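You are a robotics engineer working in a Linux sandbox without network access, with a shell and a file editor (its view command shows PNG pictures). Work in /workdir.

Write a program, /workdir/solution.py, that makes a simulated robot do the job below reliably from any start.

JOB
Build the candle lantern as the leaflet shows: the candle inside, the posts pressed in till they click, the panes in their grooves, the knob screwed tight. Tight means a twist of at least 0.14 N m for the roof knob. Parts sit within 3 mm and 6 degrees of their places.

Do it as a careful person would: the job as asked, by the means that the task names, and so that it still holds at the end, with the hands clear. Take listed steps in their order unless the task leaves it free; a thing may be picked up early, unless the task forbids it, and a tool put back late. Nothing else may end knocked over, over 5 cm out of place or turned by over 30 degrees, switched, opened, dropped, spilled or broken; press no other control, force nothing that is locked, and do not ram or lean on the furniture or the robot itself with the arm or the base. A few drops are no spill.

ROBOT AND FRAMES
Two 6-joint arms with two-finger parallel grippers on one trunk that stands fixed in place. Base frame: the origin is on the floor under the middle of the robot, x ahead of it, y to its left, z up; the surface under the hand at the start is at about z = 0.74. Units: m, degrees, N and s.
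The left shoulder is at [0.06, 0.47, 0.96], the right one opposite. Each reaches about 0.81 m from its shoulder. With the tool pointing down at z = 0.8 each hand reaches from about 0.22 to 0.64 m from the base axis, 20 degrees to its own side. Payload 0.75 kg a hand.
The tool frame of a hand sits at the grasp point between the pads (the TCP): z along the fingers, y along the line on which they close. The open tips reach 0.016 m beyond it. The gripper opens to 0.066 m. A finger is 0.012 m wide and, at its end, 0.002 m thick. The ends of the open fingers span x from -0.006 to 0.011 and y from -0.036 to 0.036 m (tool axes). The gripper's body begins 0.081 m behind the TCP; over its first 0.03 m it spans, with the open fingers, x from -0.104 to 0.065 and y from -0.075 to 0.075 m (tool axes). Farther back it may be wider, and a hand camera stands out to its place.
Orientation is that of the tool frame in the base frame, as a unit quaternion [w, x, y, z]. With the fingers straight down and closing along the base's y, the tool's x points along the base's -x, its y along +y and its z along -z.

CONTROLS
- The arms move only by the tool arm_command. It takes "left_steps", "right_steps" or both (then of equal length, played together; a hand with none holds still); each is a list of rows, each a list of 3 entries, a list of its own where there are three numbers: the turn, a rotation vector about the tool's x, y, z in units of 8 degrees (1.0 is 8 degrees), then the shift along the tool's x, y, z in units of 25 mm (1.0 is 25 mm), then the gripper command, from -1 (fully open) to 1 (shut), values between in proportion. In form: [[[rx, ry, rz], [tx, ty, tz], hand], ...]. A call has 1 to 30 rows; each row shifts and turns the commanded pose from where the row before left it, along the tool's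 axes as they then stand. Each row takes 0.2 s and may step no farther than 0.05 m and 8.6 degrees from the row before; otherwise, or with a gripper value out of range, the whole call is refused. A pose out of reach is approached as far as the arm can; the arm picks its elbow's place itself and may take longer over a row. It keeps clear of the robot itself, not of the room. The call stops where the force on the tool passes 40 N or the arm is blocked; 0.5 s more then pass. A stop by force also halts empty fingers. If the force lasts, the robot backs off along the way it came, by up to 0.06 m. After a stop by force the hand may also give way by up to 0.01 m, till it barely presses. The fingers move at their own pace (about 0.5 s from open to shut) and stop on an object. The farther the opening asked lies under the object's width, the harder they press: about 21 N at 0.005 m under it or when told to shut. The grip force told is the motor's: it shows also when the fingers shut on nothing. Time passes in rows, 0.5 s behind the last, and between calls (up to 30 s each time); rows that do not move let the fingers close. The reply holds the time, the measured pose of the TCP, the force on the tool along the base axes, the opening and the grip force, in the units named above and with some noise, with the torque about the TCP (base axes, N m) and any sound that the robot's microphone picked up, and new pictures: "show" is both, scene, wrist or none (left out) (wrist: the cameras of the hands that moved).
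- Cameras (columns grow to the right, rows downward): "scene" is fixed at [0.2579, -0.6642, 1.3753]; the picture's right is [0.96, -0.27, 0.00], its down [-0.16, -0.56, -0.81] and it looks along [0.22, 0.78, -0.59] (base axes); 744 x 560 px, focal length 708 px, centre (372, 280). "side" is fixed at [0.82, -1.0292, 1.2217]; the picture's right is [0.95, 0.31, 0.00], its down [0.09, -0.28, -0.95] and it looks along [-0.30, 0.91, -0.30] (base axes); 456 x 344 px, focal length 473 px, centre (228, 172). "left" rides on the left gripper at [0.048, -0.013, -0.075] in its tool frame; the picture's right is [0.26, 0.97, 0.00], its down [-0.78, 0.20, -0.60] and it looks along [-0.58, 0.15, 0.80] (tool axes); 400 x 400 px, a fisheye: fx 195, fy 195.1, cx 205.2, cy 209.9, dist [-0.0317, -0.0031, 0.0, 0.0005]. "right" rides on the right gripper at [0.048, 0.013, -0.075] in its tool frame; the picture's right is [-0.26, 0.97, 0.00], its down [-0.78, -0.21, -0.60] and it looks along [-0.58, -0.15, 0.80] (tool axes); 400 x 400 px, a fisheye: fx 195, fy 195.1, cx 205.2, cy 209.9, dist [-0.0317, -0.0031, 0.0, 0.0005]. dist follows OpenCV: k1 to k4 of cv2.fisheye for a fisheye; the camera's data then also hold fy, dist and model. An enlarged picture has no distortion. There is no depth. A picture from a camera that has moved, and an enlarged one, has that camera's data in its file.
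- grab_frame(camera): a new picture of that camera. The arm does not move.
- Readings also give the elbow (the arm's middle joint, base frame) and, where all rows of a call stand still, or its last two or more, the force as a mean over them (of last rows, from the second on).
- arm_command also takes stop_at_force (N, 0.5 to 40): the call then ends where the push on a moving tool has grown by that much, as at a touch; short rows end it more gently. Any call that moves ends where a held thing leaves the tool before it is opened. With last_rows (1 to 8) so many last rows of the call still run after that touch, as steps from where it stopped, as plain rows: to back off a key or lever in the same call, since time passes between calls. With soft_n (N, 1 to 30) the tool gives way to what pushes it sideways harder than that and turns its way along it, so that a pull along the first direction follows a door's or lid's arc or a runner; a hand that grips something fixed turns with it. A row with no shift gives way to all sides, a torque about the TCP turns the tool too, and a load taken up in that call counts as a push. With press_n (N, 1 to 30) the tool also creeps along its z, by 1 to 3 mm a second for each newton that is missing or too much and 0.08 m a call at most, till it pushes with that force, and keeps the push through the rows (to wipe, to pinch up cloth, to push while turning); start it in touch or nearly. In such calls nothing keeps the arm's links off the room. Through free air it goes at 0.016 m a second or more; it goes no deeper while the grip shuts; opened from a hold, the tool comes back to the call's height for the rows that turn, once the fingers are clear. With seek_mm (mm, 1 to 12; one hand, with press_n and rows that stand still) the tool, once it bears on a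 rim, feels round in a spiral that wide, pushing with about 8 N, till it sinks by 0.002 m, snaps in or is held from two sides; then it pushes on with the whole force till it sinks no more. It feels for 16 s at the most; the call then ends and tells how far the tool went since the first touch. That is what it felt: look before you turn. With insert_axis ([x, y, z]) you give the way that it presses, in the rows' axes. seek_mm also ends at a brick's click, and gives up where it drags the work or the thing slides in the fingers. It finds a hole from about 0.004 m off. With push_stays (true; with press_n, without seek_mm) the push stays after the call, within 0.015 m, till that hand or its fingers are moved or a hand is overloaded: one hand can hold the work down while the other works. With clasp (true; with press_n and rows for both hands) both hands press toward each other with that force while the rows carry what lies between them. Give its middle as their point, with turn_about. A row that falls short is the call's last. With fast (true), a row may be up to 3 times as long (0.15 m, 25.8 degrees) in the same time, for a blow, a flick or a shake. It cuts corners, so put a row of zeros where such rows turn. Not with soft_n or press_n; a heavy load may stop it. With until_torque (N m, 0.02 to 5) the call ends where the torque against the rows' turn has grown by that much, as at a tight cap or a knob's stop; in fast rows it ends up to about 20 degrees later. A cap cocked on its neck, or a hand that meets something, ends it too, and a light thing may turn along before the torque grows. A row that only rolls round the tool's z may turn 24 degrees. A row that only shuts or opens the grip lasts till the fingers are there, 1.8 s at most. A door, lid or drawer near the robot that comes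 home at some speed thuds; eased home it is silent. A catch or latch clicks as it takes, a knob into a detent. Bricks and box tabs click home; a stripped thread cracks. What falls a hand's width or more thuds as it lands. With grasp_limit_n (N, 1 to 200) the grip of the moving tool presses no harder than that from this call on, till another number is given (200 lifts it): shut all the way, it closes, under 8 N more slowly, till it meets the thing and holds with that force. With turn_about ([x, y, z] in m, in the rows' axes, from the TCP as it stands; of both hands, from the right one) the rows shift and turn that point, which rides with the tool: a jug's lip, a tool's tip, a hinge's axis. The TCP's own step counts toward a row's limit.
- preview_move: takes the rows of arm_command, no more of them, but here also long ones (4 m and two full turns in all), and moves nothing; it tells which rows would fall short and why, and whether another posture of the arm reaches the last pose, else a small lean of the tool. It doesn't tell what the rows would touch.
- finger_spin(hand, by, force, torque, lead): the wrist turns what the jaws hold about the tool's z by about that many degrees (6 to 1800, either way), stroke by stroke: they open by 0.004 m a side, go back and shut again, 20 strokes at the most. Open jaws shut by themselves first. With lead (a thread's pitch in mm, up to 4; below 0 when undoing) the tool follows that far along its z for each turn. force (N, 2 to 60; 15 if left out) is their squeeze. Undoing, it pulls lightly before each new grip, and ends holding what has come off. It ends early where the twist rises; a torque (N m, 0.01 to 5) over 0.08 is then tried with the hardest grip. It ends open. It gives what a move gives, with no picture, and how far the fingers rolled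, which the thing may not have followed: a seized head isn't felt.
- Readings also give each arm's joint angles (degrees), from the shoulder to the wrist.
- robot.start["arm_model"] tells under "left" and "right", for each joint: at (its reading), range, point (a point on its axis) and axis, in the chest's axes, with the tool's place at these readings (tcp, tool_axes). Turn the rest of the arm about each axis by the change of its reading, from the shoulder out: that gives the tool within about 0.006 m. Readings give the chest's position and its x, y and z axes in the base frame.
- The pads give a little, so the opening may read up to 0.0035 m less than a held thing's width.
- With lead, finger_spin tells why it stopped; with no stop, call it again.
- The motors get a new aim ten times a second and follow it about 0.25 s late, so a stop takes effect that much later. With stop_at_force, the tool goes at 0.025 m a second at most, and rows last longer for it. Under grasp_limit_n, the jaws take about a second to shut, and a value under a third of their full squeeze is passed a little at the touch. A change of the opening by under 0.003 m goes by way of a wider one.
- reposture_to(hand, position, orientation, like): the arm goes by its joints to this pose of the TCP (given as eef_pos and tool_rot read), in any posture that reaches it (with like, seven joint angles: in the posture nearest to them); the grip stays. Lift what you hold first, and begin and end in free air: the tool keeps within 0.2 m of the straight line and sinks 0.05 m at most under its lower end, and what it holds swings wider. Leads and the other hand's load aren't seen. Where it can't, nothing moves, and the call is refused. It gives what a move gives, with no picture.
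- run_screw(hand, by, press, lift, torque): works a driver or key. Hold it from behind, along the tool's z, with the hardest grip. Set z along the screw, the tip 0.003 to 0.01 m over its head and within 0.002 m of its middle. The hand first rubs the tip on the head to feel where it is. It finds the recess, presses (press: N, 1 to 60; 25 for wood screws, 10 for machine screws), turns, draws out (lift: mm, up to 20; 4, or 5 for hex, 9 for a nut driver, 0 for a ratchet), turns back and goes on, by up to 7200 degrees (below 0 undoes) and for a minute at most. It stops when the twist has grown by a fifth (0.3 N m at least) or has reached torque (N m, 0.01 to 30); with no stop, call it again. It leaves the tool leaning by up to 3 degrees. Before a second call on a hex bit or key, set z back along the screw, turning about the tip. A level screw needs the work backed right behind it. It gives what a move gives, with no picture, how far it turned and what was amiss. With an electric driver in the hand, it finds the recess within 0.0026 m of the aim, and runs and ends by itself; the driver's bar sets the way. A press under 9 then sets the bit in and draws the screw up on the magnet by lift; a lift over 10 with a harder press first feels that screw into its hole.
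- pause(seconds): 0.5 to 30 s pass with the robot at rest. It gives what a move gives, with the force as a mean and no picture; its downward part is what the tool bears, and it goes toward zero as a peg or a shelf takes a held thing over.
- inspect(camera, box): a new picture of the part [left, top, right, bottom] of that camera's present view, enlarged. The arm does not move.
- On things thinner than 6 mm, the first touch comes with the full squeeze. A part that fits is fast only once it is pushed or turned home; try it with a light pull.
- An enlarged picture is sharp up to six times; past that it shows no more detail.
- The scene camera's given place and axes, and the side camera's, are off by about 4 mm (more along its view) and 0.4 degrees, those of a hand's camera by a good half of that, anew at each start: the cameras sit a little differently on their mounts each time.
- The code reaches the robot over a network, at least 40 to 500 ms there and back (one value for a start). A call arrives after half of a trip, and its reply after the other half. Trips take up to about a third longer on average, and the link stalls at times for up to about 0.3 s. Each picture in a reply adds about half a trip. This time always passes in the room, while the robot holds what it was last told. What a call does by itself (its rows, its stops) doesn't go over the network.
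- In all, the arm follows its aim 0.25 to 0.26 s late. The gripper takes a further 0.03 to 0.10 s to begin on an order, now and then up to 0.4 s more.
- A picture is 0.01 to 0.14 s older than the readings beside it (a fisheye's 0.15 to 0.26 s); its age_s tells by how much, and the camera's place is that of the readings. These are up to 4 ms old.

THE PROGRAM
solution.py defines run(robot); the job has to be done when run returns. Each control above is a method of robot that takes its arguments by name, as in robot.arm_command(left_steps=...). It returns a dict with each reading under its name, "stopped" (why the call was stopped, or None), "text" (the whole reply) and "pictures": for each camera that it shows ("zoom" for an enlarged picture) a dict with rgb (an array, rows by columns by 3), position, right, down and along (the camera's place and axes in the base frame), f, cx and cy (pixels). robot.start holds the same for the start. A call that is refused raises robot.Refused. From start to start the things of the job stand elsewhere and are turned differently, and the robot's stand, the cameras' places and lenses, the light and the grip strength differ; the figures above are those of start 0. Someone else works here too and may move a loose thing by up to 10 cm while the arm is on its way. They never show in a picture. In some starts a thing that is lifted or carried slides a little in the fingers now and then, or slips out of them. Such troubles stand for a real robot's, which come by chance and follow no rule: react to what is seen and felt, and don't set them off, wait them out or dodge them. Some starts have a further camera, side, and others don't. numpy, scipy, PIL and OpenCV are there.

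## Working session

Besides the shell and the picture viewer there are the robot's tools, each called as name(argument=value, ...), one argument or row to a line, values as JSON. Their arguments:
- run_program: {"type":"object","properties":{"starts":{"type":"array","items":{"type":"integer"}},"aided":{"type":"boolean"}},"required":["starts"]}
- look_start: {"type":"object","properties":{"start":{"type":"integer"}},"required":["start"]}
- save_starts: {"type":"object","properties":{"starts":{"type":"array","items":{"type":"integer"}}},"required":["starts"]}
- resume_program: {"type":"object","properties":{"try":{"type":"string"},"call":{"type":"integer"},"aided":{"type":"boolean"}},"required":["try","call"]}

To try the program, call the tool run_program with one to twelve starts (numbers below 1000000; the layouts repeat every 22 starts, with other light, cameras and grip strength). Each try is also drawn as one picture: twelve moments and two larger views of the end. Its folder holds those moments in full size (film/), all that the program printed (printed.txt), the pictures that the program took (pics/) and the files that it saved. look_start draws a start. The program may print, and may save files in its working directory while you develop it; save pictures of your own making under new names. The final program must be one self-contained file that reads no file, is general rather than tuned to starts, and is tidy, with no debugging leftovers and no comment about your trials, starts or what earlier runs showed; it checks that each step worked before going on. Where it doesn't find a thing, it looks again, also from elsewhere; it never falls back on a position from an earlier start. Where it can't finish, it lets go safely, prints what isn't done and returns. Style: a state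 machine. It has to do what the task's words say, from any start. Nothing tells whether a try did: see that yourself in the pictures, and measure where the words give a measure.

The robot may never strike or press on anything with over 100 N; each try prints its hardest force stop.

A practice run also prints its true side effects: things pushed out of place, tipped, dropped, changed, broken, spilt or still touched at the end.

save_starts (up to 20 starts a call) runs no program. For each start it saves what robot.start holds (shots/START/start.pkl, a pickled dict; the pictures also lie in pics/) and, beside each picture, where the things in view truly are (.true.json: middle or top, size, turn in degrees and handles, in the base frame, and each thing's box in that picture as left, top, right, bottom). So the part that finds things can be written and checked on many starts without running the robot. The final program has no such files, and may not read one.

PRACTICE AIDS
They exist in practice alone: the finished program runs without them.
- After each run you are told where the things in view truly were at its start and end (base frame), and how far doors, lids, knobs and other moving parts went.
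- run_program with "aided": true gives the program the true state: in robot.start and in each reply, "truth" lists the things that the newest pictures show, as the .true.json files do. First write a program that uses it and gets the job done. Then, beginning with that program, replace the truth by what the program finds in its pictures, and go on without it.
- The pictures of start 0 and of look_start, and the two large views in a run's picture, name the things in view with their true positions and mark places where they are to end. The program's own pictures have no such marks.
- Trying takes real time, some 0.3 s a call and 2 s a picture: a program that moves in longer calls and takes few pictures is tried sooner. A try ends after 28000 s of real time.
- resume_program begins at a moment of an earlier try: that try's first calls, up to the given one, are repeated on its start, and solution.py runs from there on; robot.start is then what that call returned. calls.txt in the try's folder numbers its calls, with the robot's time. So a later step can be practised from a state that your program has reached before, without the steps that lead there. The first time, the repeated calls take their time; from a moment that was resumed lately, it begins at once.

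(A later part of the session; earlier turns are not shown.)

```bash
cd /workdir && cat src/40_arm.py src/50_world.py
```

```text
# ---------------------------------------------------------------- the arms

UPPER_ARM, FOREARM, WRIST = 0.30594, 0.3, 0.1998
TOOL_AXES = np.array([[0, 0, 1.0], [0, 1, 0], [-1, 0, 0]])
JOINT_LOW = np.array([-150, -150, 16, -110, 14, -170]) * DEG
JOINT_HIGH = np.array([150, -9.2, 150, 110, 122, 170]) * DEG
STIFFNESS = np.array([4.0, 5.0, 4.5, 2.0, 2.8, 1.0]) / DEG
FULL_OPENING = 0.066


class Trouble(Exception):
    """A step did not go as planned; the state machine looks again and decides anew."""


def forward(q):
    """The tool's pose from the shoulder."""
    upper = rot_z(q[0]) @ rot_y(q[1])
    lower = upper @ rot_y(q[2])
    hand = lower @ rot_x(q[3]) @ rot_y(q[4]) @ rot_x(q[5])
    return pose(UPPER_ARM * upper[:, 0] + FOREARM * lower[:, 0] + WRIST * hand[:, 0], hand @ TOOL_AXES)


def backward(T):
    """The elbow-up joint angles for a tool pose from the shoulder; the elbow is straight where it is too far."""
    x, y, z = T[:3, 3] - WRIST * T[:3, 2]
    bend = (x * x + y * y + z * z - UPPER_ARM ** 2 - FOREARM ** 2) / (2 * UPPER_ARM * FOREARM)
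    elbow = math.acos(min(1.0, max(-1.0, bend)))
    swing = math.atan2(y, x)
    lift = -math.atan2(z, math.hypot(x, y)) - math.atan2(FOREARM * math.sin(elbow), UPPER_ARM + FOREARM * math.cos(elbow))
    M = (rot_z(swing) @ rot_y(lift + elbow)).T @ T[:3, :3] @ TOOL_AXES.T
    return np.array([swing, lift, elbow, math.atan2(M[1, 0], -M[2, 0]), math.acos(min(1.0, max(-1.0, M[0, 0]))),
                     math.atan2(M[0, 1], M[0, 2])])


def pointing(heading, pitch=0.0):
    """The tool's axes with the fingers down, leaning by pitch toward heading and closing across it."""
    return rot_z(heading) @ rot_y(-pitch) @ np.diag([-1.0, 1, -1])


def levers(q):
    """How the tool shifts and turns along its own axes for a turn of each joint."""
    here = forward(q)
    return np.stack([gap(here, forward(q + d)) for d in np.eye(6) * 1e-6], axis=1) / 1e-6


class Friction:
    """Learns where the joints come to rest: at their aim plus sag, short of it by drag in the way they came."""

    REVERSAL = np.array([0.08, 0.1, 0.15, 0.12, 0.15, 0.12]) * DEG
    DRIFT = np.r_[0.2, 0.4, 0.4, 0.4, 0.4, 0.4, 0.02, 0.08, 0.04, 0.02, 0.02, 0.02] * DEG
    SCATTER = np.r_[[0.5 * MM] * 3, [0.17 * DEG] * 3]

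    def __init__(self):
        self.sag = np.array([0, 0.65, 0, 0, 0, 0]) * DEG
        self.drag = np.array([0.14, 0.78, 0.36, 0.2, 0.25, 0.15]) * DEG
        self.doubt = np.diag((2 * self.DRIFT) ** 2)

    def forget(self, share):
        self.doubt += np.diag(self.DRIFT ** 2) * min(share, 1.0)

    def learn(self, q, miss, ways):
        back = np.linalg.inv(levers(q))
        noise = back @ np.diag(self.SCATTER ** 2) @ back.T + np.diag((0.4 * self.REVERSAL) ** 2)
        H = np.hstack([np.eye(6), -np.diag(ways)])
        gain = self.doubt @ H.T @ np.linalg.inv(H @ self.doubt @ H.T + noise)
        step = gain @ miss
        self.sag = self.sag + step[:6]
        self.drag = np.clip(self.drag + step[6:], 0, 1.5 * DEG)
        self.doubt = self.doubt - gain @ H @ self.doubt


class Arm:
    """Moves one arm in true poses. Its flaws are the offsets of its joints, its root and its camera."""

    spread = np.r_[[3 * DEG] * 6, [3 * MM] * 3, [0.2 * DEG] * 3, [2.5 * MM] * 3, [0.3 * DEG] * 3]
    jitter = np.r_[[0.25 * MM] * 3, [0.07 * DEG] * 3]

    def __init__(self, robot, name):
        self.robot, self.name = robot, name
        self.side = 1 if name == "left" else -1
        self.shoulder = pose((0.06, 0.47 * self.side, 0.96))
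        self.flaws = np.zeros(len(self.spread))
        self.held = self.grasped = None
        self.asked = FULL_OPENING
        self._read(robot.start)
        self.mount = inv(self.shoulder @ forward(self.q)) @ View(robot.start["pictures"][name]).T
        self.friction = Friction()
        self.resync()

    def _read(self, reply):
        w, x, y, z = reply[self.name + "_tool_rot"]
        read = pose(reply[self.name + "_eef_pos"], Rotation.from_quat([x, y, z, w]).as_matrix())
        self.q = backward(inv(self.shoulder) @ read)
        self.opening = reply[self.name + "_gripper_width"]
        self.force = np.array(reply[self.name + "_contact_force"])
        self.reply = reply

    def tool_at(self, q, flaws=None):
        flaws = self.flaws if flaws is None else flaws
        return nudged(self.shoulder, flaws[6:12]) @ forward(q + flaws[:6])

    def camera_at(self, q, flaws=None):
        flaws = self.flaws if flaws is None else flaws
        return nudged(self.tool_at(q, flaws) @ self.mount, flaws[12:])

    @property
    def tool(self):
        return self.tool_at(self.q)

    def joints(self, T):
        return backward(inv(nudged(self.shoulder, self.flaws[6:12])) @ T) - self.flaws[:6]

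    def slack(self, T):
        """How far the joint nearest to its limit is from it, in radians; below zero out of reach."""
        q = self.joints(T)
        return float(min((q - JOINT_LOW).min(), (JOINT_HIGH - q).min()))

    def heading_to(self, point):
        return math.atan2(point[1] - self.shoulder[1, 3], point[0] - self.shoulder[0, 3])

    # -- commands

    def call(self, control, **arguments):
        """Runs a control that moves the arm by itself, after which the commanded pose is known only roughly."""
        self._read(getattr(self.robot, control)(**arguments))
        self.resync()
        return self.reply

    def resync(self):
        self.aim = self.shoulder @ forward(self.q - self.friction.sag)
        self.friction.forget(1.0)

    def _row(self, step):
        grip = float(np.clip(1 - 2 * self.asked / FULL_OPENING, -1, 1))
        return [(step[3:] / (8 * DEG)).tolist(), (step[:3] / (25 * MM)).tolist(), grip]

    def _send(self, rows, options):
        size = math.ceil(len(rows) / math.ceil(len(rows) / 30))
        for first in range(0, len(rows), size):
            self._read(self.robot.arm_command(**{self.name + "_steps": rows[first:first + size]}, **options))
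            if self.reply["stopped"]:
                self.aim = self.shoulder @ forward(self.q)
                raise Trouble(f"the {self.name} arm stopped: {self.reply['stopped']}")

    def _aim_at(self, path, options):
        """Aims at the joint angles of the path, one row for each, more where a step is too long."""
        rows = []
        for q in path:
            goal = self.shoulder @ forward(q - self.friction.sag)
            step = gap(self.aim, goal)
            for left in range(max(1, math.ceil(max(norm(step[:3]) / 0.048, norm(step[3:]) / (8.3 * DEG)))), 0, -1):
                step = gap(self.aim, goal) / left
                rows.append(self._row(step))
                self.aim = nudged(self.aim, step)
        self._send(rows, options)

    def follow(self, path, free=True, push=None, relax=True, **options):
        """Follows a path of joint angles, each aimed at beyond its friction.

        In free air the miss at its end teaches the friction. push: a force with which to lean on at the end.
        """
        friction, ways, aims = self.friction, np.zeros(6), []
        for before, q in zip([self.q] + path, path):
            ways = np.clip(ways + (q - before) / friction.REVERSAL, -1, 1)
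            aims.append(q + friction.drag * ways)
        friction.forget(0.004 + np.abs(path[-1] - self.q).max() / (40 * DEG))
        if push is None:
            aims += aims[-1:] * 2 + path[-1:] * relax
        else:
            bend = levers(path[-1])[:3].T @ self.tool_at(path[-1])[:3, :3].T @ push / STIFFNESS
            count = 2 + int(norm(push) / 2)
            aims += [aims[-1] + bend * min(1.0, k / count) for k in range(1, count + 3)]
        self._aim_at(aims, options)
        if free and push is None:
            friction.learn(self.q, self.q - path[-1], ways)

    def relax(self):
        """Stops pushing."""
        self._aim_at([self.q] * 2, {})

    def grip(self, opening, **options):
        self.asked = min(opening, FULL_OPENING)
        self._send([self._row(np.zeros(6))] * 3, options)

    def line(self, start, end, pace):
        """Joint angles along a straight line, so many metres to the row."""
        step = gap(start, end)
        count = max(1, math.ceil(max(norm(step[:3]) / pace, norm(step[3:]) / (4 * pace))))
        return [self.joints(nudged(start, step * k / count)) for k in range(1, count + 1)]

    def glide(self, T, pace=0.01, **how):
        self.follow(self.line(self.tool, T, pace), **how)

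    def settle(self, T, within, height, point=(0, 0, 0), tries=6):
        """Comes to rest at T in free air, with that point of the tool's frame so near to its place."""
        for attempt in range(tries + 1):
            miss = apply(T, point) - apply(self.tool, point)
            if (norm(miss[:2]) < within and abs(miss[2]) < height and norm(gap(self.tool, T)[3:]) < 0.8 * DEG
                    or attempt == tries):
                return miss
            self.glide(T, 0.008)

    # -- pictures

    def hand_solids(self, T, opening):
        fingers = [(FINGERS[side], T @ pose((0, side * opening / 2, 0))) for side in (-1, 1)]
        return fingers + [(PALM, T), (LENSES[self.side], T)]

    def _placed(self, data):
        view = View(data)
        view.owner, view.q = self, backward(inv(self.shoulder) @ view.T @ inv(self.mount))
        view.T = self.camera_at(view.q)
        view.blockers = self.hand_solids(self.tool_at(view.q), self.opening)[:3]
        return view

    def look(self):
        return self._placed(self.robot.grab_frame(camera=self.name)["pictures"][self.name])

    def zoom(self, view, points):
        """An enlarged picture round those points of the view."""
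        return self._placed(self.robot.inspect(camera=self.name, box=view.box(points))["pictures"]["zoom"])


class Watcher:
    """A camera that is fixed in the room. Its flaws are the error of its given pose."""

    spread = np.r_[4 * MM, 4 * MM, 8 * MM, [0.4 * DEG] * 3]
    jitter = np.r_[[0.05 * MM] * 3, [0.005 * DEG] * 3]

    def __init__(self, robot, name):
        self.robot, self.name = robot, name
        self.flaws = np.zeros(6)

    def camera_at(self, given, flaws=None):
        return nudged(given, self.flaws if flaws is None else flaws)

    def _placed(self, data):
        view = View(data)
        view.owner, view.q = self, view.T
        view.T = self.camera_at(view.q)
        return view

    def look(self):
        return self._placed(self.robot.grab_frame(camera=self.name)["pictures"][self.name])

    def zoom(self, view, points):
        return self._placed(self.robot.inspect(camera=self.name, box=view.box(points))["pictures"]["zoom"])


# ---------------------------------------------------------------- what is known of the table

TABLE_EDGE = 0.255
LEFT_WALL = 0.61
LEAFLET_FOOT = 0.725
LEAFLET_LEAN = 30 * DEG


class Thing:
    """A part or a rack. It rides with its parent, a thing or an arm, if it has one."""

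    def __init__(self, kind, T, parent=None):
        self.kind, self.shape = kind, SHAPES[kind]
        self.put(T, parent)

    def put(self, T, parent=None):
        self.parent = parent
        self.local = inv(self._frame()) @ T

    def _frame(self):
        if self.parent is None:
            return np.eye(4)
        return self.parent.tool if isinstance(self.parent, Arm) else self.parent.T

    @property
    def T(self):
        return self._frame() @ self.local

    @property
    def root(self):
        return self.parent.root if isinstance(self.parent, Thing) else self


class World:
    def __init__(self):
        self.things = []

    def add(self, kind, T, parent=None):
        self.things.append(Thing(kind, T, parent))
        return self.things[-1]

    def all(self, kind):
        return [thing for thing in self.things if thing.kind == kind]

    def one(self, kind):
        return next(iter(self.all(kind)), None)

    def roots(self):
        return [thing for thing in self.things if thing.parent is None]

    def members(self, root):
        return [thing for thing in self.things if thing.root is root]

    def solids(self, without=()):
        return [(thing.shape, thing.T) for thing in self.things if thing not in without]

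    def group(self, root):
        """The shapes that ride rigidly with a thing, and everything else. Panes rattle, so they count as neither."""
        members = [thing for thing in self.members(root) if thing.kind != "pane" or thing is root] or [root]
        back = inv(root.T)
        return [(thing.shape, back @ thing.T) for thing in members], self.solids(members)


def clearance(bodies, obstacles):
    """The least distance between two lists of placed shapes, up to 5 cm."""
    least = 0.05
    for shape, T in bodies:
        for other, where in obstacles:
            if norm(apply(T, shape.middle) - apply(where, other.middle)) < shape.radius + other.radius + least:
                relative = inv(T) @ where
                least = min(least, shape.distance(apply(relative, np.vstack([other.points[::2], other.corners]))),
                            other.distance(apply(inv(relative), np.vstack([shape.points[::2], shape.corners]))))
    return least


def room_clearance(bodies):
    """The least distance of placed shapes from the leaflet's stand or the wall, and from the table."""
    points = np.vstack([apply(T, shape.corners) for shape, T in bodies])
    heights = points[:, 2] - TABLE
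    stand = (LEAFLET_FOOT - points[:, 0]) * math.cos(LEAFLET_LEAN) + heights * math.sin(LEAFLET_LEAN)
    return min(stand.min(), LEFT_WALL - points[:, 1].max()), heights.min()


def aim_view(view, world):
    """Turns a hand camera's pose till the things' outlines lie roughly on the picture."""
    group = [(thing.shape, inv(view.T) @ thing.T) for thing in world.things if thing.kind != "pane"]
    span = np.arange(-8, 8.1, 0.7) * DEG
    turns = np.array([(x, y, z) for x in span for y in span for z in np.arange(-6, 6.1, 2) * DEG])
    poses = np.repeat(view.T[None], len(turns), axis=0)
    poses[:, :3, :3] = view.T[:3, :3] @ Rotation.from_rotvec(turns).as_matrix()
    start = poses[Outline(view, group, view.T).scores(poses, 2).argmax()]
    fit = refine([view], group, start, np.r_[[10 * MM] * 3, [3 * DEG] * 3], reaches=(6, 6, 4, 3))
    view.T = view.T @ inv(fit.T) @ view.T
    return fit


def calibrate(views, world, reaches=(5, 4, 3, 2, 2)):
    """Fits the cameras' flaws and the places of the things on the table to all views at once.

    Returns for each thing the share of its outline that lies on edges, view by view.
    """
    owners = list(dict.fromkeys(view.owner for view in views))
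    roots = world.roots()
    spreads = ([owner.spread for owner in owners] + [view.owner.jitter for view in views]
               + [np.array([0.05, 0.05, 0.5])] * len(roots))
    ends = np.cumsum([len(spread) for spread in spreads])
    place = {key: np.arange(end - len(spread), end) for key, spread, end in zip(owners + views + roots, spreads, ends)}
    stiffness = 1 / np.concatenate(spreads) ** 2
    level = np.eye(6)[:, [0, 1, 5]]
    softness = np.diag(np.r_[[0.2 * MM] * 3, [0.2 * DEG] * 3] ** 2)
    jitters = {view: gap(view.owner.camera_at(view.q), view.T) for view in views}
    supports = {}
    for reach in reaches:
        found = []
        for view in views:
            for root in roots:
                outline = Outline(view, *world.group(root)[:1], root.T, world.group(root)[1])
                if len(outline) >= 20:
                    found.append((view, root, Evidence(outline, reach)))
        levers = {view: np.stack([gap(view.owner.camera_at(view.q), view.owner.camera_at(view.q, view.owner.flaws + d))
                                  for d in np.eye(len(view.owner.spread)) * 1e-6], axis=1) / 1e-6 for view in views}
        for width in WIDTHS * reach:
            H = np.diag(stiffness)
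            b = -stiffness * np.concatenate([owner.flaws for owner in owners] + [jitters[view] for view in views]
                                            + [np.zeros(3 * len(roots))])
            supports = {root: [] for root in roots}
            for view, root, evidence in found:
                information, pull, hits = evidence.weigh(root.T, width)
                supports[root].append(hits / evidence.weights.sum())
                soften = np.linalg.inv(np.eye(6) + information @ softness) * min(1.0, supports[root][-1] / 0.7) ** 4
                seen = -adjoint(inv(root.T) @ view.T)
                J = np.hstack([seen @ levers[view], seen, level])
                index = np.r_[place[view.owner], place[view], place[root]]
                H[np.ix_(index, index)] += J.T @ soften @ information @ J
                b[index] += J.T @ soften @ pull
            step = np.linalg.solve(H, b)
            for owner in owners:
                owner.flaws = owner.flaws + step[place[owner]]
            for view in views:
                jitters[view] = jitters[view] + step[place[view]]
                view.T = nudged(view.owner.camera_at(view.q), jitters[view])
            for root in roots:
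                root.put(nudged(root.T, level @ step[place[root]]))
    return supports
```

```bash
cd /workdir && cat src/60_plan.py
```

```text
# ---------------------------------------------------------------- grasps and paths

class Grip:
    """How a part is held and set in (mm, degrees, N).

    width: across the pads; height: of the pinch on the part; depth: of the pinch along the fingers from the TCP;
    folds: the part's symmetry about its axis; sink: how far it slides into its seat, under that push;
    sides: where else than in the middle it is pinched; twists: how the pads may be turned against its faces.
    """

    def __init__(self, width, height, depth, folds, sink, push, play, sides=(0,), twists=(0,), steepest=40):
        self.width, self.height, self.depth, self.sink = width * MM, height * MM, depth * MM, sink * MM
        self.push = push
        self.turns = np.arange(folds) * 2 * math.pi / folds
        self.pitches = np.arange(0, steepest + 1, 10) * DEG
        self.ways = [pose((0, side * MM, 0), rot_z(twist * DEG)) for side in sides for twist in twists]
        self.opening = min(FULL_OPENING, self.width + play * MM)

    def tool(self, pitch, way):
        """The tool's pose in the part's frame."""
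        corner = max(0.0, self.depth - 0.009) * math.sin(pitch)
        reach = self.depth + max(0.0, pitch - 40 * DEG) * 0.015
        return way @ pose((0, 0, self.height + corner), pointing(0, pitch)) @ pose((0, 0, -reach))


ROUND = 18
GRIPS = {
    "base": Grip(42.3, 20.5, 16, 4, sink=0, push=0, play=12, sides=(-44.85, 44.85)),
    "socket": Grip(46, 12.5, 12, ROUND, sink=RECESS_DEPTH, push=6, play=14),
    "candle": Grip(39, 42, 2, ROUND, sink=13, push=6, play=18),
    "post": Grip(18, 72, 2, 4, sink=TENON, push=14, play=12),
    "pane": Grip(3, 84, 2, 2, sink=POST_TOP, push=4, play=15),
    "frame": Grip(22, 7.5, 11, 4, sink=9, push=8, play=14, sides=(-44, 44)),
    "roof": Grip(34, 46, 8, 4, sink=SPIGOT, push=6, play=18, twists=(0, 45)),
    "knob": Grip(26.6, 14.5, 8, ROUND, sink=9, push=4, play=16, steepest=50),
}


class Carry:
    """A planned move of a part: the arm, the tool's pose in the part's frame, and where the part is to go."""

    def __init__(self, merit, arm, grasp, goal):
        self.merit, self.arm, self.grasp, self.goal = merit, arm, grasp, goal


def spun(T, angle):
    return T @ pose(R=rot_z(angle))


def best_stance(arm, tools, rise, opening, obstacles, above=0.0):
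    """Of the tool poses, the one with the most reach to spare and room around it, up to rise above it.

    Returns its merit, from 0 to 1, and its number, or None if none has a merit above the given one.
    """
    ranked = []
    for k, T in enumerate(tools):
        slack = min(arm.slack(T), arm.slack(lifted(T, rise)))
        if slack > 0:
            sideways = abs(arm.joints(T)[5]) / math.pi
            ranked.append((min(1.0, 0.3 + slack / (28 * DEG)) * (1 - 0.25 * sideways ** 2), k))
    best = None
    for ease, k in sorted(ranked, reverse=True):
        room = 1.0
        for height in (0.0, 0.025, 0.06):
            if ease * room > above:
                hand = arm.hand_solids(lifted(tools[k], height), opening)
                room = min(room, (clearance(hand[:2], obstacles) + 0.001) / 0.012,
                           (min(clearance(hand[2:], obstacles), *room_clearance(hand[2:])) - 0.003) / 0.016)
        if ease * room > above:
            above, best = ease * room, (ease * room, k)
    return best


def plan_carry(world, arms, thing, goals, sink=0.0, pitches=None, beside=()):
    """The best way to take the thing to one of the goals; beside are things that the fingers may come near."""
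    grip = GRIPS[thing.kind]
    obstacles = world.solids([thing, *beside])
    best = None
    for pitch in grip.pitches if pitches is None else pitches:
        liking = 1 - 0.5 * pitch
        for arm in arms:
            for way in grip.ways:
                tool = grip.tool(pitch, way)
                grasps = [spun(np.eye(4), angle) @ tool for angle in grip.turns]
                floor = (best.merit if best else 0.03) / liking
                take = best_stance(arm, [thing.T @ grasp for grasp in grasps], 0.03, grip.opening, obstacles, floor)
                if take is None:
                    continue
                turns = grip.turns[[take[1]]] if thing.kind == "base" else grip.turns
                ends = [spun(goal, angle) for goal in goals for angle in turns]
                leave = best_stance(arm, [end @ tool for end in ends], sink + 0.02, grip.opening, obstacles, floor)
                if leave is not None:
                    best = Carry(min(take[0], leave[0]) * liking, arm, grasps[take[1]],
                                 spun(ends[leave[1]], -grip.turns[take[1]]))
    return best


def within_reach(arm, T):
    """T, drawn toward the shoulder as far as the arm needs."""
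    for _ in range(60):
        q = arm.joints(T)
        if q[2] > JOINT_LOW[2] and q[1] < JOINT_HIGH[1]:
            break
        T = shifted(T, unit((arm.shoulder[:3, 3] - T[:3, 3]) * (1, 1, 0)) * 0.004)
    return T


def plan_path(world, arm, goal, pace):
    """Joint angles that lead up, over and down to goal, no higher than the things in the way demand."""
    start = arm.tool
    held = [thing for thing in world.things if thing.root.parent is arm]
    obstacles = world.solids(held)

    def room(T):
        bodies = arm.hand_solids(T, arm.asked if not held else arm.opening)
        bodies += [(thing.shape, T @ inv(start) @ thing.T) for thing in held]
        return min(clearance(bodies, obstacles), *room_clearance(bodies))

    needed = min(0.03, 0.9 * max(room(start), 0.01), 0.9 * max(room(goal), 0.01))
    best = None
    for height in np.arange(min(start[2, 3], goal[2, 3]), 1.13, 0.025):
        up, down = (within_reach(arm, lifted(T, max(0.0, height - T[2, 3]))) for T in (start, goal))
        first, last = arm.joints(up), arm.joints(down)
        count = 1 + int(max(norm(up[:3, 3] - down[:3, 3]) / pace, np.abs(last - first).max() / (4 * pace)))
        shares = (1 - np.cos(np.linspace(0, math.pi, count + 3)[1:])) / 4 + np.linspace(0, 0.5, count + 3)[1:]
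        over = [first + (last - first) * share for share in shares]
        spare = 1.0
        for q, share in zip(over, shares):
            far = min(share, 1 - share) * norm(up[:3, 3] - down[:3, 3])
            spare = min(spare, room(arm.tool_at(q)) - min(0.03, needed + 0.3 * far))
            if spare < (best[0] if best else -1.0):
                break
        else:
            best = (spare, arm.line(start, up, pace) + over + arm.line(down, goal, 0.6 * pace))
            if spare >= 0:
                break
    return best[1] if best else arm.line(start, goal, 0.6 * pace)


# ---------------------------------------------------------------- laying out the work

SHOULDERS = np.array([[0.06, 0.47], [0.06, -0.47]])
MOVABLE = {"socket": 1.0, "candle": 1.2, "knob": 0.7, "frame": 1.6, "roof": 3.0}


def place_of(T):
    return np.array([T[0, 3], T[1, 3], yaw_of(T)])


def footprint(thing):
    return apply(thing.T, np.vstack([thing.shape.points[::3], thing.shape.corners]))[:, :2]


def box_distances(places, shape, points):
    """How far each of the points lies from the shape's outer box at each place (x, y, yaw)."""
    x, y = (points[:, k] - places[..., k, None] for k in (0, 1))
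    c, s = np.cos(places[..., 2, None]), np.sin(places[..., 2, None])
    hx, hy, _ = shape.corners.max(0)
    return np.hypot(np.maximum(np.abs(c * x + s * y) - hx, 0), np.maximum(np.abs(c * y - s * x) - hy, 0))


def gaps(places, shape, thing):
    return box_distances(places, shape, footprint(thing)).min(-1)


def wrist_distance(centres, yaws):
    """How far from the left shoulder the wrist is when a pane that stands so is held with a fair lean."""
    lean = 0.1 * np.stack([np.cos(yaws), np.sin(yaws)], axis=-1)
    return np.minimum(*(np.linalg.norm(centres + side * lean - SHOULDERS[0], axis=-1) for side in (-1, 1)))


def site_spare(places):
    """The reach that the arms have to spare, at the least, for building with the base at each place."""
    xy, yaw = places[..., :2], places[..., 2]
    left, right = (np.linalg.norm(xy - shoulder, axis=-1) for shoulder in SHOULDERS)
    spare = [0.551 - np.minimum(left, right), 0.695 - right,
             xy[..., 0] - 0.06 * (np.abs(np.cos(yaw)) + np.abs(np.sin(yaw))) - TABLE_EDGE + 0.02]
    for a in yaw + np.arange(4).reshape(-1, *[1] * yaw.ndim) * math.pi / 2:
        spare.append(0.57 - wrist_distance(xy + POST_SPAN * MM * np.stack([np.sin(a), -np.cos(a)], axis=-1), a))
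    return np.min(spare, axis=0)


def ways_to(start, ends, bows):
    """Places along bowed ways from start to each of the ends."""
    share = np.linspace(0, 1, 9)[:, None, None]
    across = (ends - start)[:, [1, 0, 2]] * (1, -1, 0) * bows[:, None]
    return (start + (ends - start) * share + across * 4 * share * (1 - share)).transpose(1, 0, 2)


def in_the_way(ways, shape, thing, room):
    """Which of the ways come too near the thing, or end with less than that room beside it."""
    near = gaps(ways, shape, thing)
    return (near.min(1) < np.minimum(0.012, near[:, 0] - 0.002)) | (near[:, -1] < room)


def plan_sites(world):
    """Ways to sites for the base, the best first, each with the parts that have to be put aside for it."""
    base = world.one("base")
    start = place_of(base.T)
    grid = np.array(np.meshgrid(np.arange(0.31, 0.48, 0.01), np.arange(-0.09, 0.16, 0.01),
                                start[2] + np.arange(-45, 46, 9) * DEG, np.arange(-0.3, 0.31, 0.15))).reshape(4, -1).T
    grid = grid[site_spare(grid[:, :3]) > 0.012]
    ends, bows = grid[:, :3], grid[:, 3]
    ways = ways_to(start, ends, bows)
    costs = (np.maximum(0.028 - site_spare(ends), 0) / 0.016 + np.abs(bows)
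             + 3 * np.linalg.norm((ends - start) * (1, 1, 0.1), axis=1))
    blocked = {}
    for thing in world.roots():
        if thing is not base:
            blocked[thing] = in_the_way(ways, base.shape, thing, 0.018)
            costs += blocked[thing] * MOVABLE.get(thing.kind, 100)
            costs += np.maximum(0.04 - gaps(ends, base.shape, thing), 0) * 15 * ~blocked[thing]
    return [(ways[k], [thing for thing in blocked if blocked[thing][k]]) for k in np.argsort(costs)[:40]
            if costs[k] < 100]


def rack_spare(rack, panes, places):
    """The reach that the left arm has to spare for the farthest of the panes with their rack at each place."""
    across = np.stack([-np.sin(places[..., 2]), np.cos(places[..., 2])], axis=-1)
    return np.min([0.588 - wrist_distance(places[..., :2] + across * (inv(rack.T) @ pane.T)[1, 3], places[..., 2])
                   for pane in panes], axis=0)


def plan_rack_way(world, rack, panes, home):
    """A short way on which to draw the rack nearer, so that it stays close to its home place."""
    start = place_of(rack.T)
    steps = np.arange(-0.036, 0.037, 0.004)
    moves = np.array(np.meshgrid(steps, steps, np.arange(-22, 23, 2) * DEG)).reshape(3, -1).T
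    moves = moves[np.hypot(moves[:, 0], moves[:, 1]) < 0.037]
    ends = home + moves
    ends[:, 2] = start[2] + wrap(ends[:, 2] - start[2])
    ways = ways_to(start, ends, np.zeros(len(ends)))
    costs = (np.maximum(0.02 - rack_spare(rack, panes, ends), 0) / 0.003
             + np.square(moves / (0.036, 0.036, 22 * DEG)).sum(1))
    blocked = {}
    for thing in world.roots():
        if thing is not rack:
            blocked[thing] = in_the_way(ways, rack.shape, thing, 0.004)
            costs += blocked[thing] * MOVABLE.get(thing.kind, 100)
    best = costs.argmin()
    return ways[best], [thing for thing in blocked if blocked[thing][best]]


def free_spots(world, thing, kept=()):
    """Poses on bare table with finger room for the thing, off the ways (shape, places) kept for others."""
    half = thing.shape.corners[:, :2].max()
    places = np.array(np.meshgrid(np.arange(TABLE_EDGE + 0.012 + half, 0.64, 0.02), np.arange(half - 0.26, 0.45, 0.02),
                                  [yaw_of(thing.T)])).reshape(3, -1).T
    others = [other for other in world.roots() if other is not thing]
    free = np.all([gaps(places, thing.shape, other) > 0.02 for other in others], axis=0)
    for shape, way in list(kept) + [(other.shape, place_of(other.T)[None]) for other in others]:
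        free &= box_distances(way, shape, places).min(0) > half + 0.03
    return [upright(x, y, TABLE, yaw) for x, y, yaw in places[free]]


def plan_relay(world, arms, thing, detour, kept=()):
    """A carry to the free spot for which detour and the length of the way are least."""
    spots = sorted(free_spots(world, thing, kept), key=lambda T: detour(T) + apart(T, thing.T))
    best = None
    for first in range(0, min(len(spots), 60), 6):
        carry = plan_carry(world, arms, thing, spots[first:first + 6])
        if carry and (best is None or carry.merit > best.merit + 0.05):
            best = carry
        if best and best.merit > 0.5 - first / 60:
            break
    return best
```

```bash
cd /workdir && cat src/70_work.py dev/harness.py dev/lib2.py
```

```text
# ---------------------------------------------------------------- handling

ON_TABLE = np.r_[0.01, 0.01, 0.3 * MM, 0.1 * DEG, 0.1 * DEG, 6 * DEG]
FIRM_HOLD = np.r_[1.5 * MM, 0.8 * MM, 0.8 * MM, 0.3 * DEG, 0.5 * DEG, 0.3 * DEG]
LOOSE_HOLD = np.r_[3 * MM, 0.8 * MM, 3 * MM, 0.3 * DEG, 4 * DEG, 0.3 * DEG]
SLIPS = np.array([pose((x * MM, 0, z * MM), rot_y(tip * DEG))
                  for x in range(-8, 9) for z in range(-8, 17, 2) for tip in range(-15, 16)])
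SURVEY = ((0.40, 0.22, 0.99, 0, 25), (0.50, 0.16, 0.97, -35, 15), (0.36, 0.10, 1.00, 40, 30), (0.47, 0.02, 0.98, 5, 35),
          (0.33, 0.03, 0.98, -30, 15), (0.54, 0.24, 1.00, 30, 5), (0.42, 0.14, 1.02, -55, 25))


class Worker:
    """The two arms, the room's camera and the picture of the table that they share."""

    def __init__(self, robot):
        self.robot = robot
        self.arms = [Arm(robot, "left"), Arm(robot, "right")]
        self.scene = Watcher(robot, "scene")
        self.world = World()

    def other(self, arm):
        return self.arms[arm is self.arms[0]]

    def rest_pose(self, arm):
        return pose((0.28, 0.48, 1.0), pointing(0)) if arm.side > 0 else pose((0.25, -0.70, 1.0), pointing(-50 * DEG))

    def park(self, arm):
        if apart(arm.tool, self.rest_pose(arm)) > 0.05:
            arm.follow(plan_path(self.world, arm, self.rest_pose(arm), 0.04))

    def travel(self, arm, goal):
        self.park(self.other(arm))
        arm.follow(plan_path(self.world, arm, goal, 0.025 if arm.held else 0.04))

    def survey_views(self, arm):
        views = []
        for x, y, z, heading, pitch in SURVEY:
            point = (x, y * arm.side, z)
            self.travel(arm, pose(point, pointing(arm.heading_to(point) + heading * DEG * arm.side, pitch * DEG)))
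            views.append(arm.look())
        return views

    def track(self, views, thing):
        """Brings the place of a thing on the table, with all that rides on it, up to date."""
        root = thing.root
        group, others = self.world.group(root)
        fit = refine(views, group, root.T, ON_TABLE, others)
        if fit.support < 0.6:
            start, _ = sweep(views, group, root.T, 0.02, 0.001, np.arange(-9, 10, 3) * DEG, others)
            fit = max(fit, refine(views, group, start, ON_TABLE, others), key=lambda f: f.support)
        if fit.support < 0.55 or fit.count < 15:
            raise Trouble(f"the {root.kind} is not where it was")
        root.put(upright(*fit.T[:2, 3], TABLE, yaw_of(fit.T)))
        return fit

    def check_hold(self, arm, views):
        """Brings the held part's place in the fingers up to date; it may have slid or tipped between the pads."""
        thing = arm.held
        group, others = [(thing.shape, arm.grasped)], self.world.solids([thing])
        fit = refine(views, group, arm.tool, FIRM_HOLD, others, reaches=(8, 6, 4, 2.5, 2))
        if fit.support < 0.8:
            poses = arm.tool @ SLIPS
            start = poses[sum(Outline(view, group, arm.tool, others).scores(poses, 2) for view in views).argmax()]
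            slid = refine(views, group, start, LOOSE_HOLD, others)
            print("   slid?", round(fit.support, 2), round(slid.support, 2), fmt(gap(arm.tool, slid.T)))
            if slid.support > max(0.6, fit.support + 0.08):
                arm.grasped = inv(arm.tool) @ slid.T @ arm.grasped
                thing.put(arm.tool @ arm.grasped, arm)
                return slid
        thing.put(fit.T @ arm.grasped, arm)
        return fit

    def take(self, thing, carry):
        arm, grip = carry.arm, GRIPS[thing.kind]
        top = apply(thing.T, thing.shape.corners)[:, 2].max() + (0.009 if thing.kind in ("post", "roof") else 0)
        rise = max(0.04, top + 0.035 - (thing.T @ carry.grasp)[2, 3])
        arm.asked = grip.opening
        self.travel(arm, within_reach(arm, lifted(thing.T @ carry.grasp, rise)))
        self.track([arm.look()], thing)
        arm.settle(lifted(thing.T @ carry.grasp, rise - 0.012), within=2 * MM, height=3 * MM, tries=2)
        miss = arm.settle(thing.T @ carry.grasp, within=0.8 * MM, height=1.5 * MM, tries=3)
        print("take", thing.kind, arm.name, "miss", (miss * 1000).round(1))
        arm.grip(0.0)
        print("  opening", arm.opening, arm.reply[arm.name + "_gripper_force"])
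        if not -4.5 * MM < arm.opening - grip.width < 3 * MM:
            raise Trouble(f"the fingers missed the {thing.kind}")
        off = gap(arm.tool, thing.T @ carry.grasp) * (1, 0, 1, 0, 1, thing.kind == "roof")
        arm.held, arm.grasped = thing, nudged(np.eye(4), off) @ inv(carry.grasp)
        thing.put(arm.tool @ arm.grasped, arm)

    def raise_held(self, arm, height):
        arm.glide(within_reach(arm, lifted(arm.tool, height)), 0.005, free=False)

    def let_go(self, arm, T, parent=None):
        thing = arm.held
        arm.relax()
        arm.grip(GRIPS[thing.kind].opening)
        thing.put(T, parent)
        arm.held = None
        top = apply(T, thing.shape.corners)[:, 2].max()
        arm.glide(within_reach(arm, lifted(arm.tool, max(0.03, top + 0.045 - arm.tool[2, 3]))), 0.01)


# ================================================================ DEV
import pickle, time, os, traceback
np.set_printoptions(precision=4, suppress=True, linewidth=200)
class Counting:
    def __init__(s, r): s._r = r; s.start = r.start; s.n = 0; s.last = r.start; s.truth = {}; s.note(r.start)
    def note(s, out):
        if out.get("truth"): s.truth = out["truth"]
    def __getattr__(s, k):
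        if k.startswith("_"): raise AttributeError(k)
        f = getattr(s._r, k)
        if k == "Refused": return f
        def g(**a):
            out = f(**a); s.n += 1; s.note(out)
            if "t" in out: s.last = out
            txt = out.get("text", "")
            extra = [l for l in txt.split("\n") if l and not l.startswith(("t:", "left_", "right_", "left joints", "right joints", "stops so far", "chest", "truth", "It is shown", "Shown", "Picture")) and k not in ("grab_frame", "inspect")]
            if extra: print("   #%d %s: %s" % (s.n, k, " | ".join(extra)[:400]))
            return out
        return g
NAMES = {'lantern base':'base','candle socket':'socket','red pillar candle':'candle','amber glass pane':'pane','top frame':'frame','lantern roof':'roof','lantern post':'post','roof knob':'knob','post rack':'post rack','pane rack':'pane rack'}
def things_of(t): return t["things"] if isinstance(t, dict) else t
def say_truth(rob, kind):
    rob.grab_frame(camera="scene")
    for t in things_of(rob.truth):
        if NAMES.get(t["name"]) in kind: print("   TRUE", t["name"], t["centre"], t["yaw"], "tilt", t["tilt"], t["foot_top_z"])
def seed_world(w, rob):
    seen = {}
    for t in things_of(rob.truth):
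        n = NAMES.get(t["name"])
        if n and n not in ("post", "pane") and not w.one(n): w.add(n, upright(*t["centre"][:2], TABLE, t["yaw"] * DEG))
    r = w.one("post rack")
    if r and not w.one("post"):
        for sx, sy in CORNERS: w.add("post", r.T @ pose(np.array([sx*RACK_SPAN, sy*RACK_SPAN, RACK_TOP])*MM), r)
    r = w.one("pane rack")
    if r and not w.one("pane"):
        for y in SLOTS: w.add("pane", r.T @ pose(np.array([0, y, SLOT_FLOOR])*MM), r)
def show(T): return f"[{T[0,3]*1000:.1f} {T[1,3]*1000:.1f} {T[2,3]*1000:.1f}] yaw {yaw_of(T)/DEG:.1f} lean {np.round(T[:2,2]/DEG,1)}"
def fmt(g): return f"{np.round(g[:3]*1000,2)} {np.round(g[3:]/DEG,2)}"
_pic = [0]
def overlay(view, items, tag, others=()):
    sc = 2 if view.width <= 400 else 1.2
    im = cv2.resize(view.rgb[:, :, ::-1], None, fx=sc, fy=sc, interpolation=cv2.INTER_CUBIC)
    for k, (g, T) in enumerate(items):
        for p in Outline(view, g, T, others).pixels:
            cv2.circle(im, tuple(np.rint(((p+.5)*sc-.5)*16).astype(int)), 14, [(255,255,0),(0,255,0),(255,0,255)][k%3], -1, cv2.LINE_AA, 4)
    _pic[0] += 1; cv2.putText(im, f"{_pic[0]} {tag}", (5, 22), 0, .7, (255, 255, 255), 2); cv2.imwrite(f"v{_pic[0]:03d}.jpg", im)
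def snap(w, point, tag, r=0.05):
    v = w.scene.look(); z = w.scene.zoom(v, np.array(point) + np.array([[r,r,r],[-r,-r,-r],[r,-r,0],[-r,r,0]]))
    overlay(z, [], tag)
def dump(w, tag):
    objs = [w] + w.arms + [w.scene]; rob = w.robot
    for o in objs: o.robot = None
    rep = [a.reply for a in w.arms]
    for a in w.arms: a.reply = {k: v for k, v in a.reply.items() if k not in ("pictures",)}
    class P(pickle.Pickler):
        def persistent_id(s, o):
            if isinstance(o, Shape): return ("shape", next(k for k, v in SHAPES.items() if v is o))
            if isinstance(o, type) and globals().get(o.__name__) is o and o.__module__ == Shape.__module__: return ("class", o.__name__)
    with open(f"state_{rob.n}.pkl", "wb") as f: P(f).dump(w)
    for o in objs: o.robot = rob
    print(f"== state {rob.n} {tag} t={rob.last.get('t')} cpu={time.process_time():.0f}")
def undump(data, rob):
    import io
    class U(pickle.Unpickler):
        def persistent_load(s, pid): return SHAPES[pid[1]] if pid[0] == "shape" else globals()[pid[1]]
    w = U(io.BytesIO(data)).load()
    for o in [w] + w.arms + [w.scene]: o.robot = rob
    return w
def seat(x, y, z, yaw=0): return upright(x*MM, y*MM, z*MM, yaw*DEG)
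def G1(t): return [(t.shape, np.eye(4))]
TIP = {"post": -0.012}
def fetch(w, thing, local, supports, pitches=None, arms=None, pics=False):
    base = w.world.one("base"); grip = GRIPS[thing.kind]
    c = plan_carry(w.world, arms or w.arms, thing, [base.T @ local], grip.sink, pitches, supports); arm = c.arm
    print("plan", thing.kind, round(c.merit, 2), arm.name, show(thing.T @ c.grasp), "->", show(c.goal @ c.grasp))
    local = inv(base.T) @ c.goal
    w.take(thing, c); l0 = thing.local
    w.raise_held(arm, {"post": .03, "pane": .04}.get(thing.kind, .03))
    v = arm.look(); f = w.check_hold(arm, [v]); print("  hold", round(f.support, 2), f.count, fmt(gap(arm.tool, f.T)), "doubt", fmt(f.doubt))
    w.travel(arm, lifted(base.T @ local, grip.sink + 0.02) @ inv(thing.local))
    for k, h in enumerate((0.007, 0.004)):
        v = arm.look(); z = arm.zoom(v, apply(thing.T, thing.shape.corners[thing.shape.corners[:, 2] < 0.02])); b0 = base.T; f = w.track([v, z], base); print("  base", round(f.support, 2), f.count, fmt(gap(b0, base.T)))
        f = w.check_hold(arm, [v, z]); print("  hold", round(f.support, 2), f.count, fmt(gap(arm.tool, f.T)))
        if k == 1 and pics: overlay(z, [(G1(thing), thing.T), (w.world.group(base)[0], base.T)], "hover")
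        miss = arm.settle(lifted(base.T @ local, grip.sink + h) @ inv(thing.local), within=(1.5, 0.5)[k]*MM, height=1.5*MM, point=apply(thing.local, (0, 0, TIP.get(thing.kind, 0)))); print("  settle", (miss*1000).round(2), "part off", fmt(gap(base.T @ local, thing.T)))
    return arm, local
def lower(w, arm, local, h, pace=0.003, push=None):
    base = w.world.one("base"); thing = arm.held
    arm.glide(lifted(base.T @ local, h) @ inv(thing.local), pace, free=False, push=None if push is None else -UP*push)
    print("  lower to %.1f push %s:" % (h*1000, push), fmt(gap(base.T @ local, thing.T)), "F", arm.force, "open", arm.opening)
def verify(w, arm, local):
    base = w.world.one("base"); thing = arm.held
    v = arm.look(); b0 = base.T; f = w.track([v], base); print("  base", round(f.support, 2), f.count, fmt(gap(b0, base.T)))
    f = w.check_hold(arm, [v]); print("  hold", round(f.support, 2), f.count, fmt(gap(arm.tool, f.T)), "off", fmt(gap(base.T @ local, thing.T)))
```

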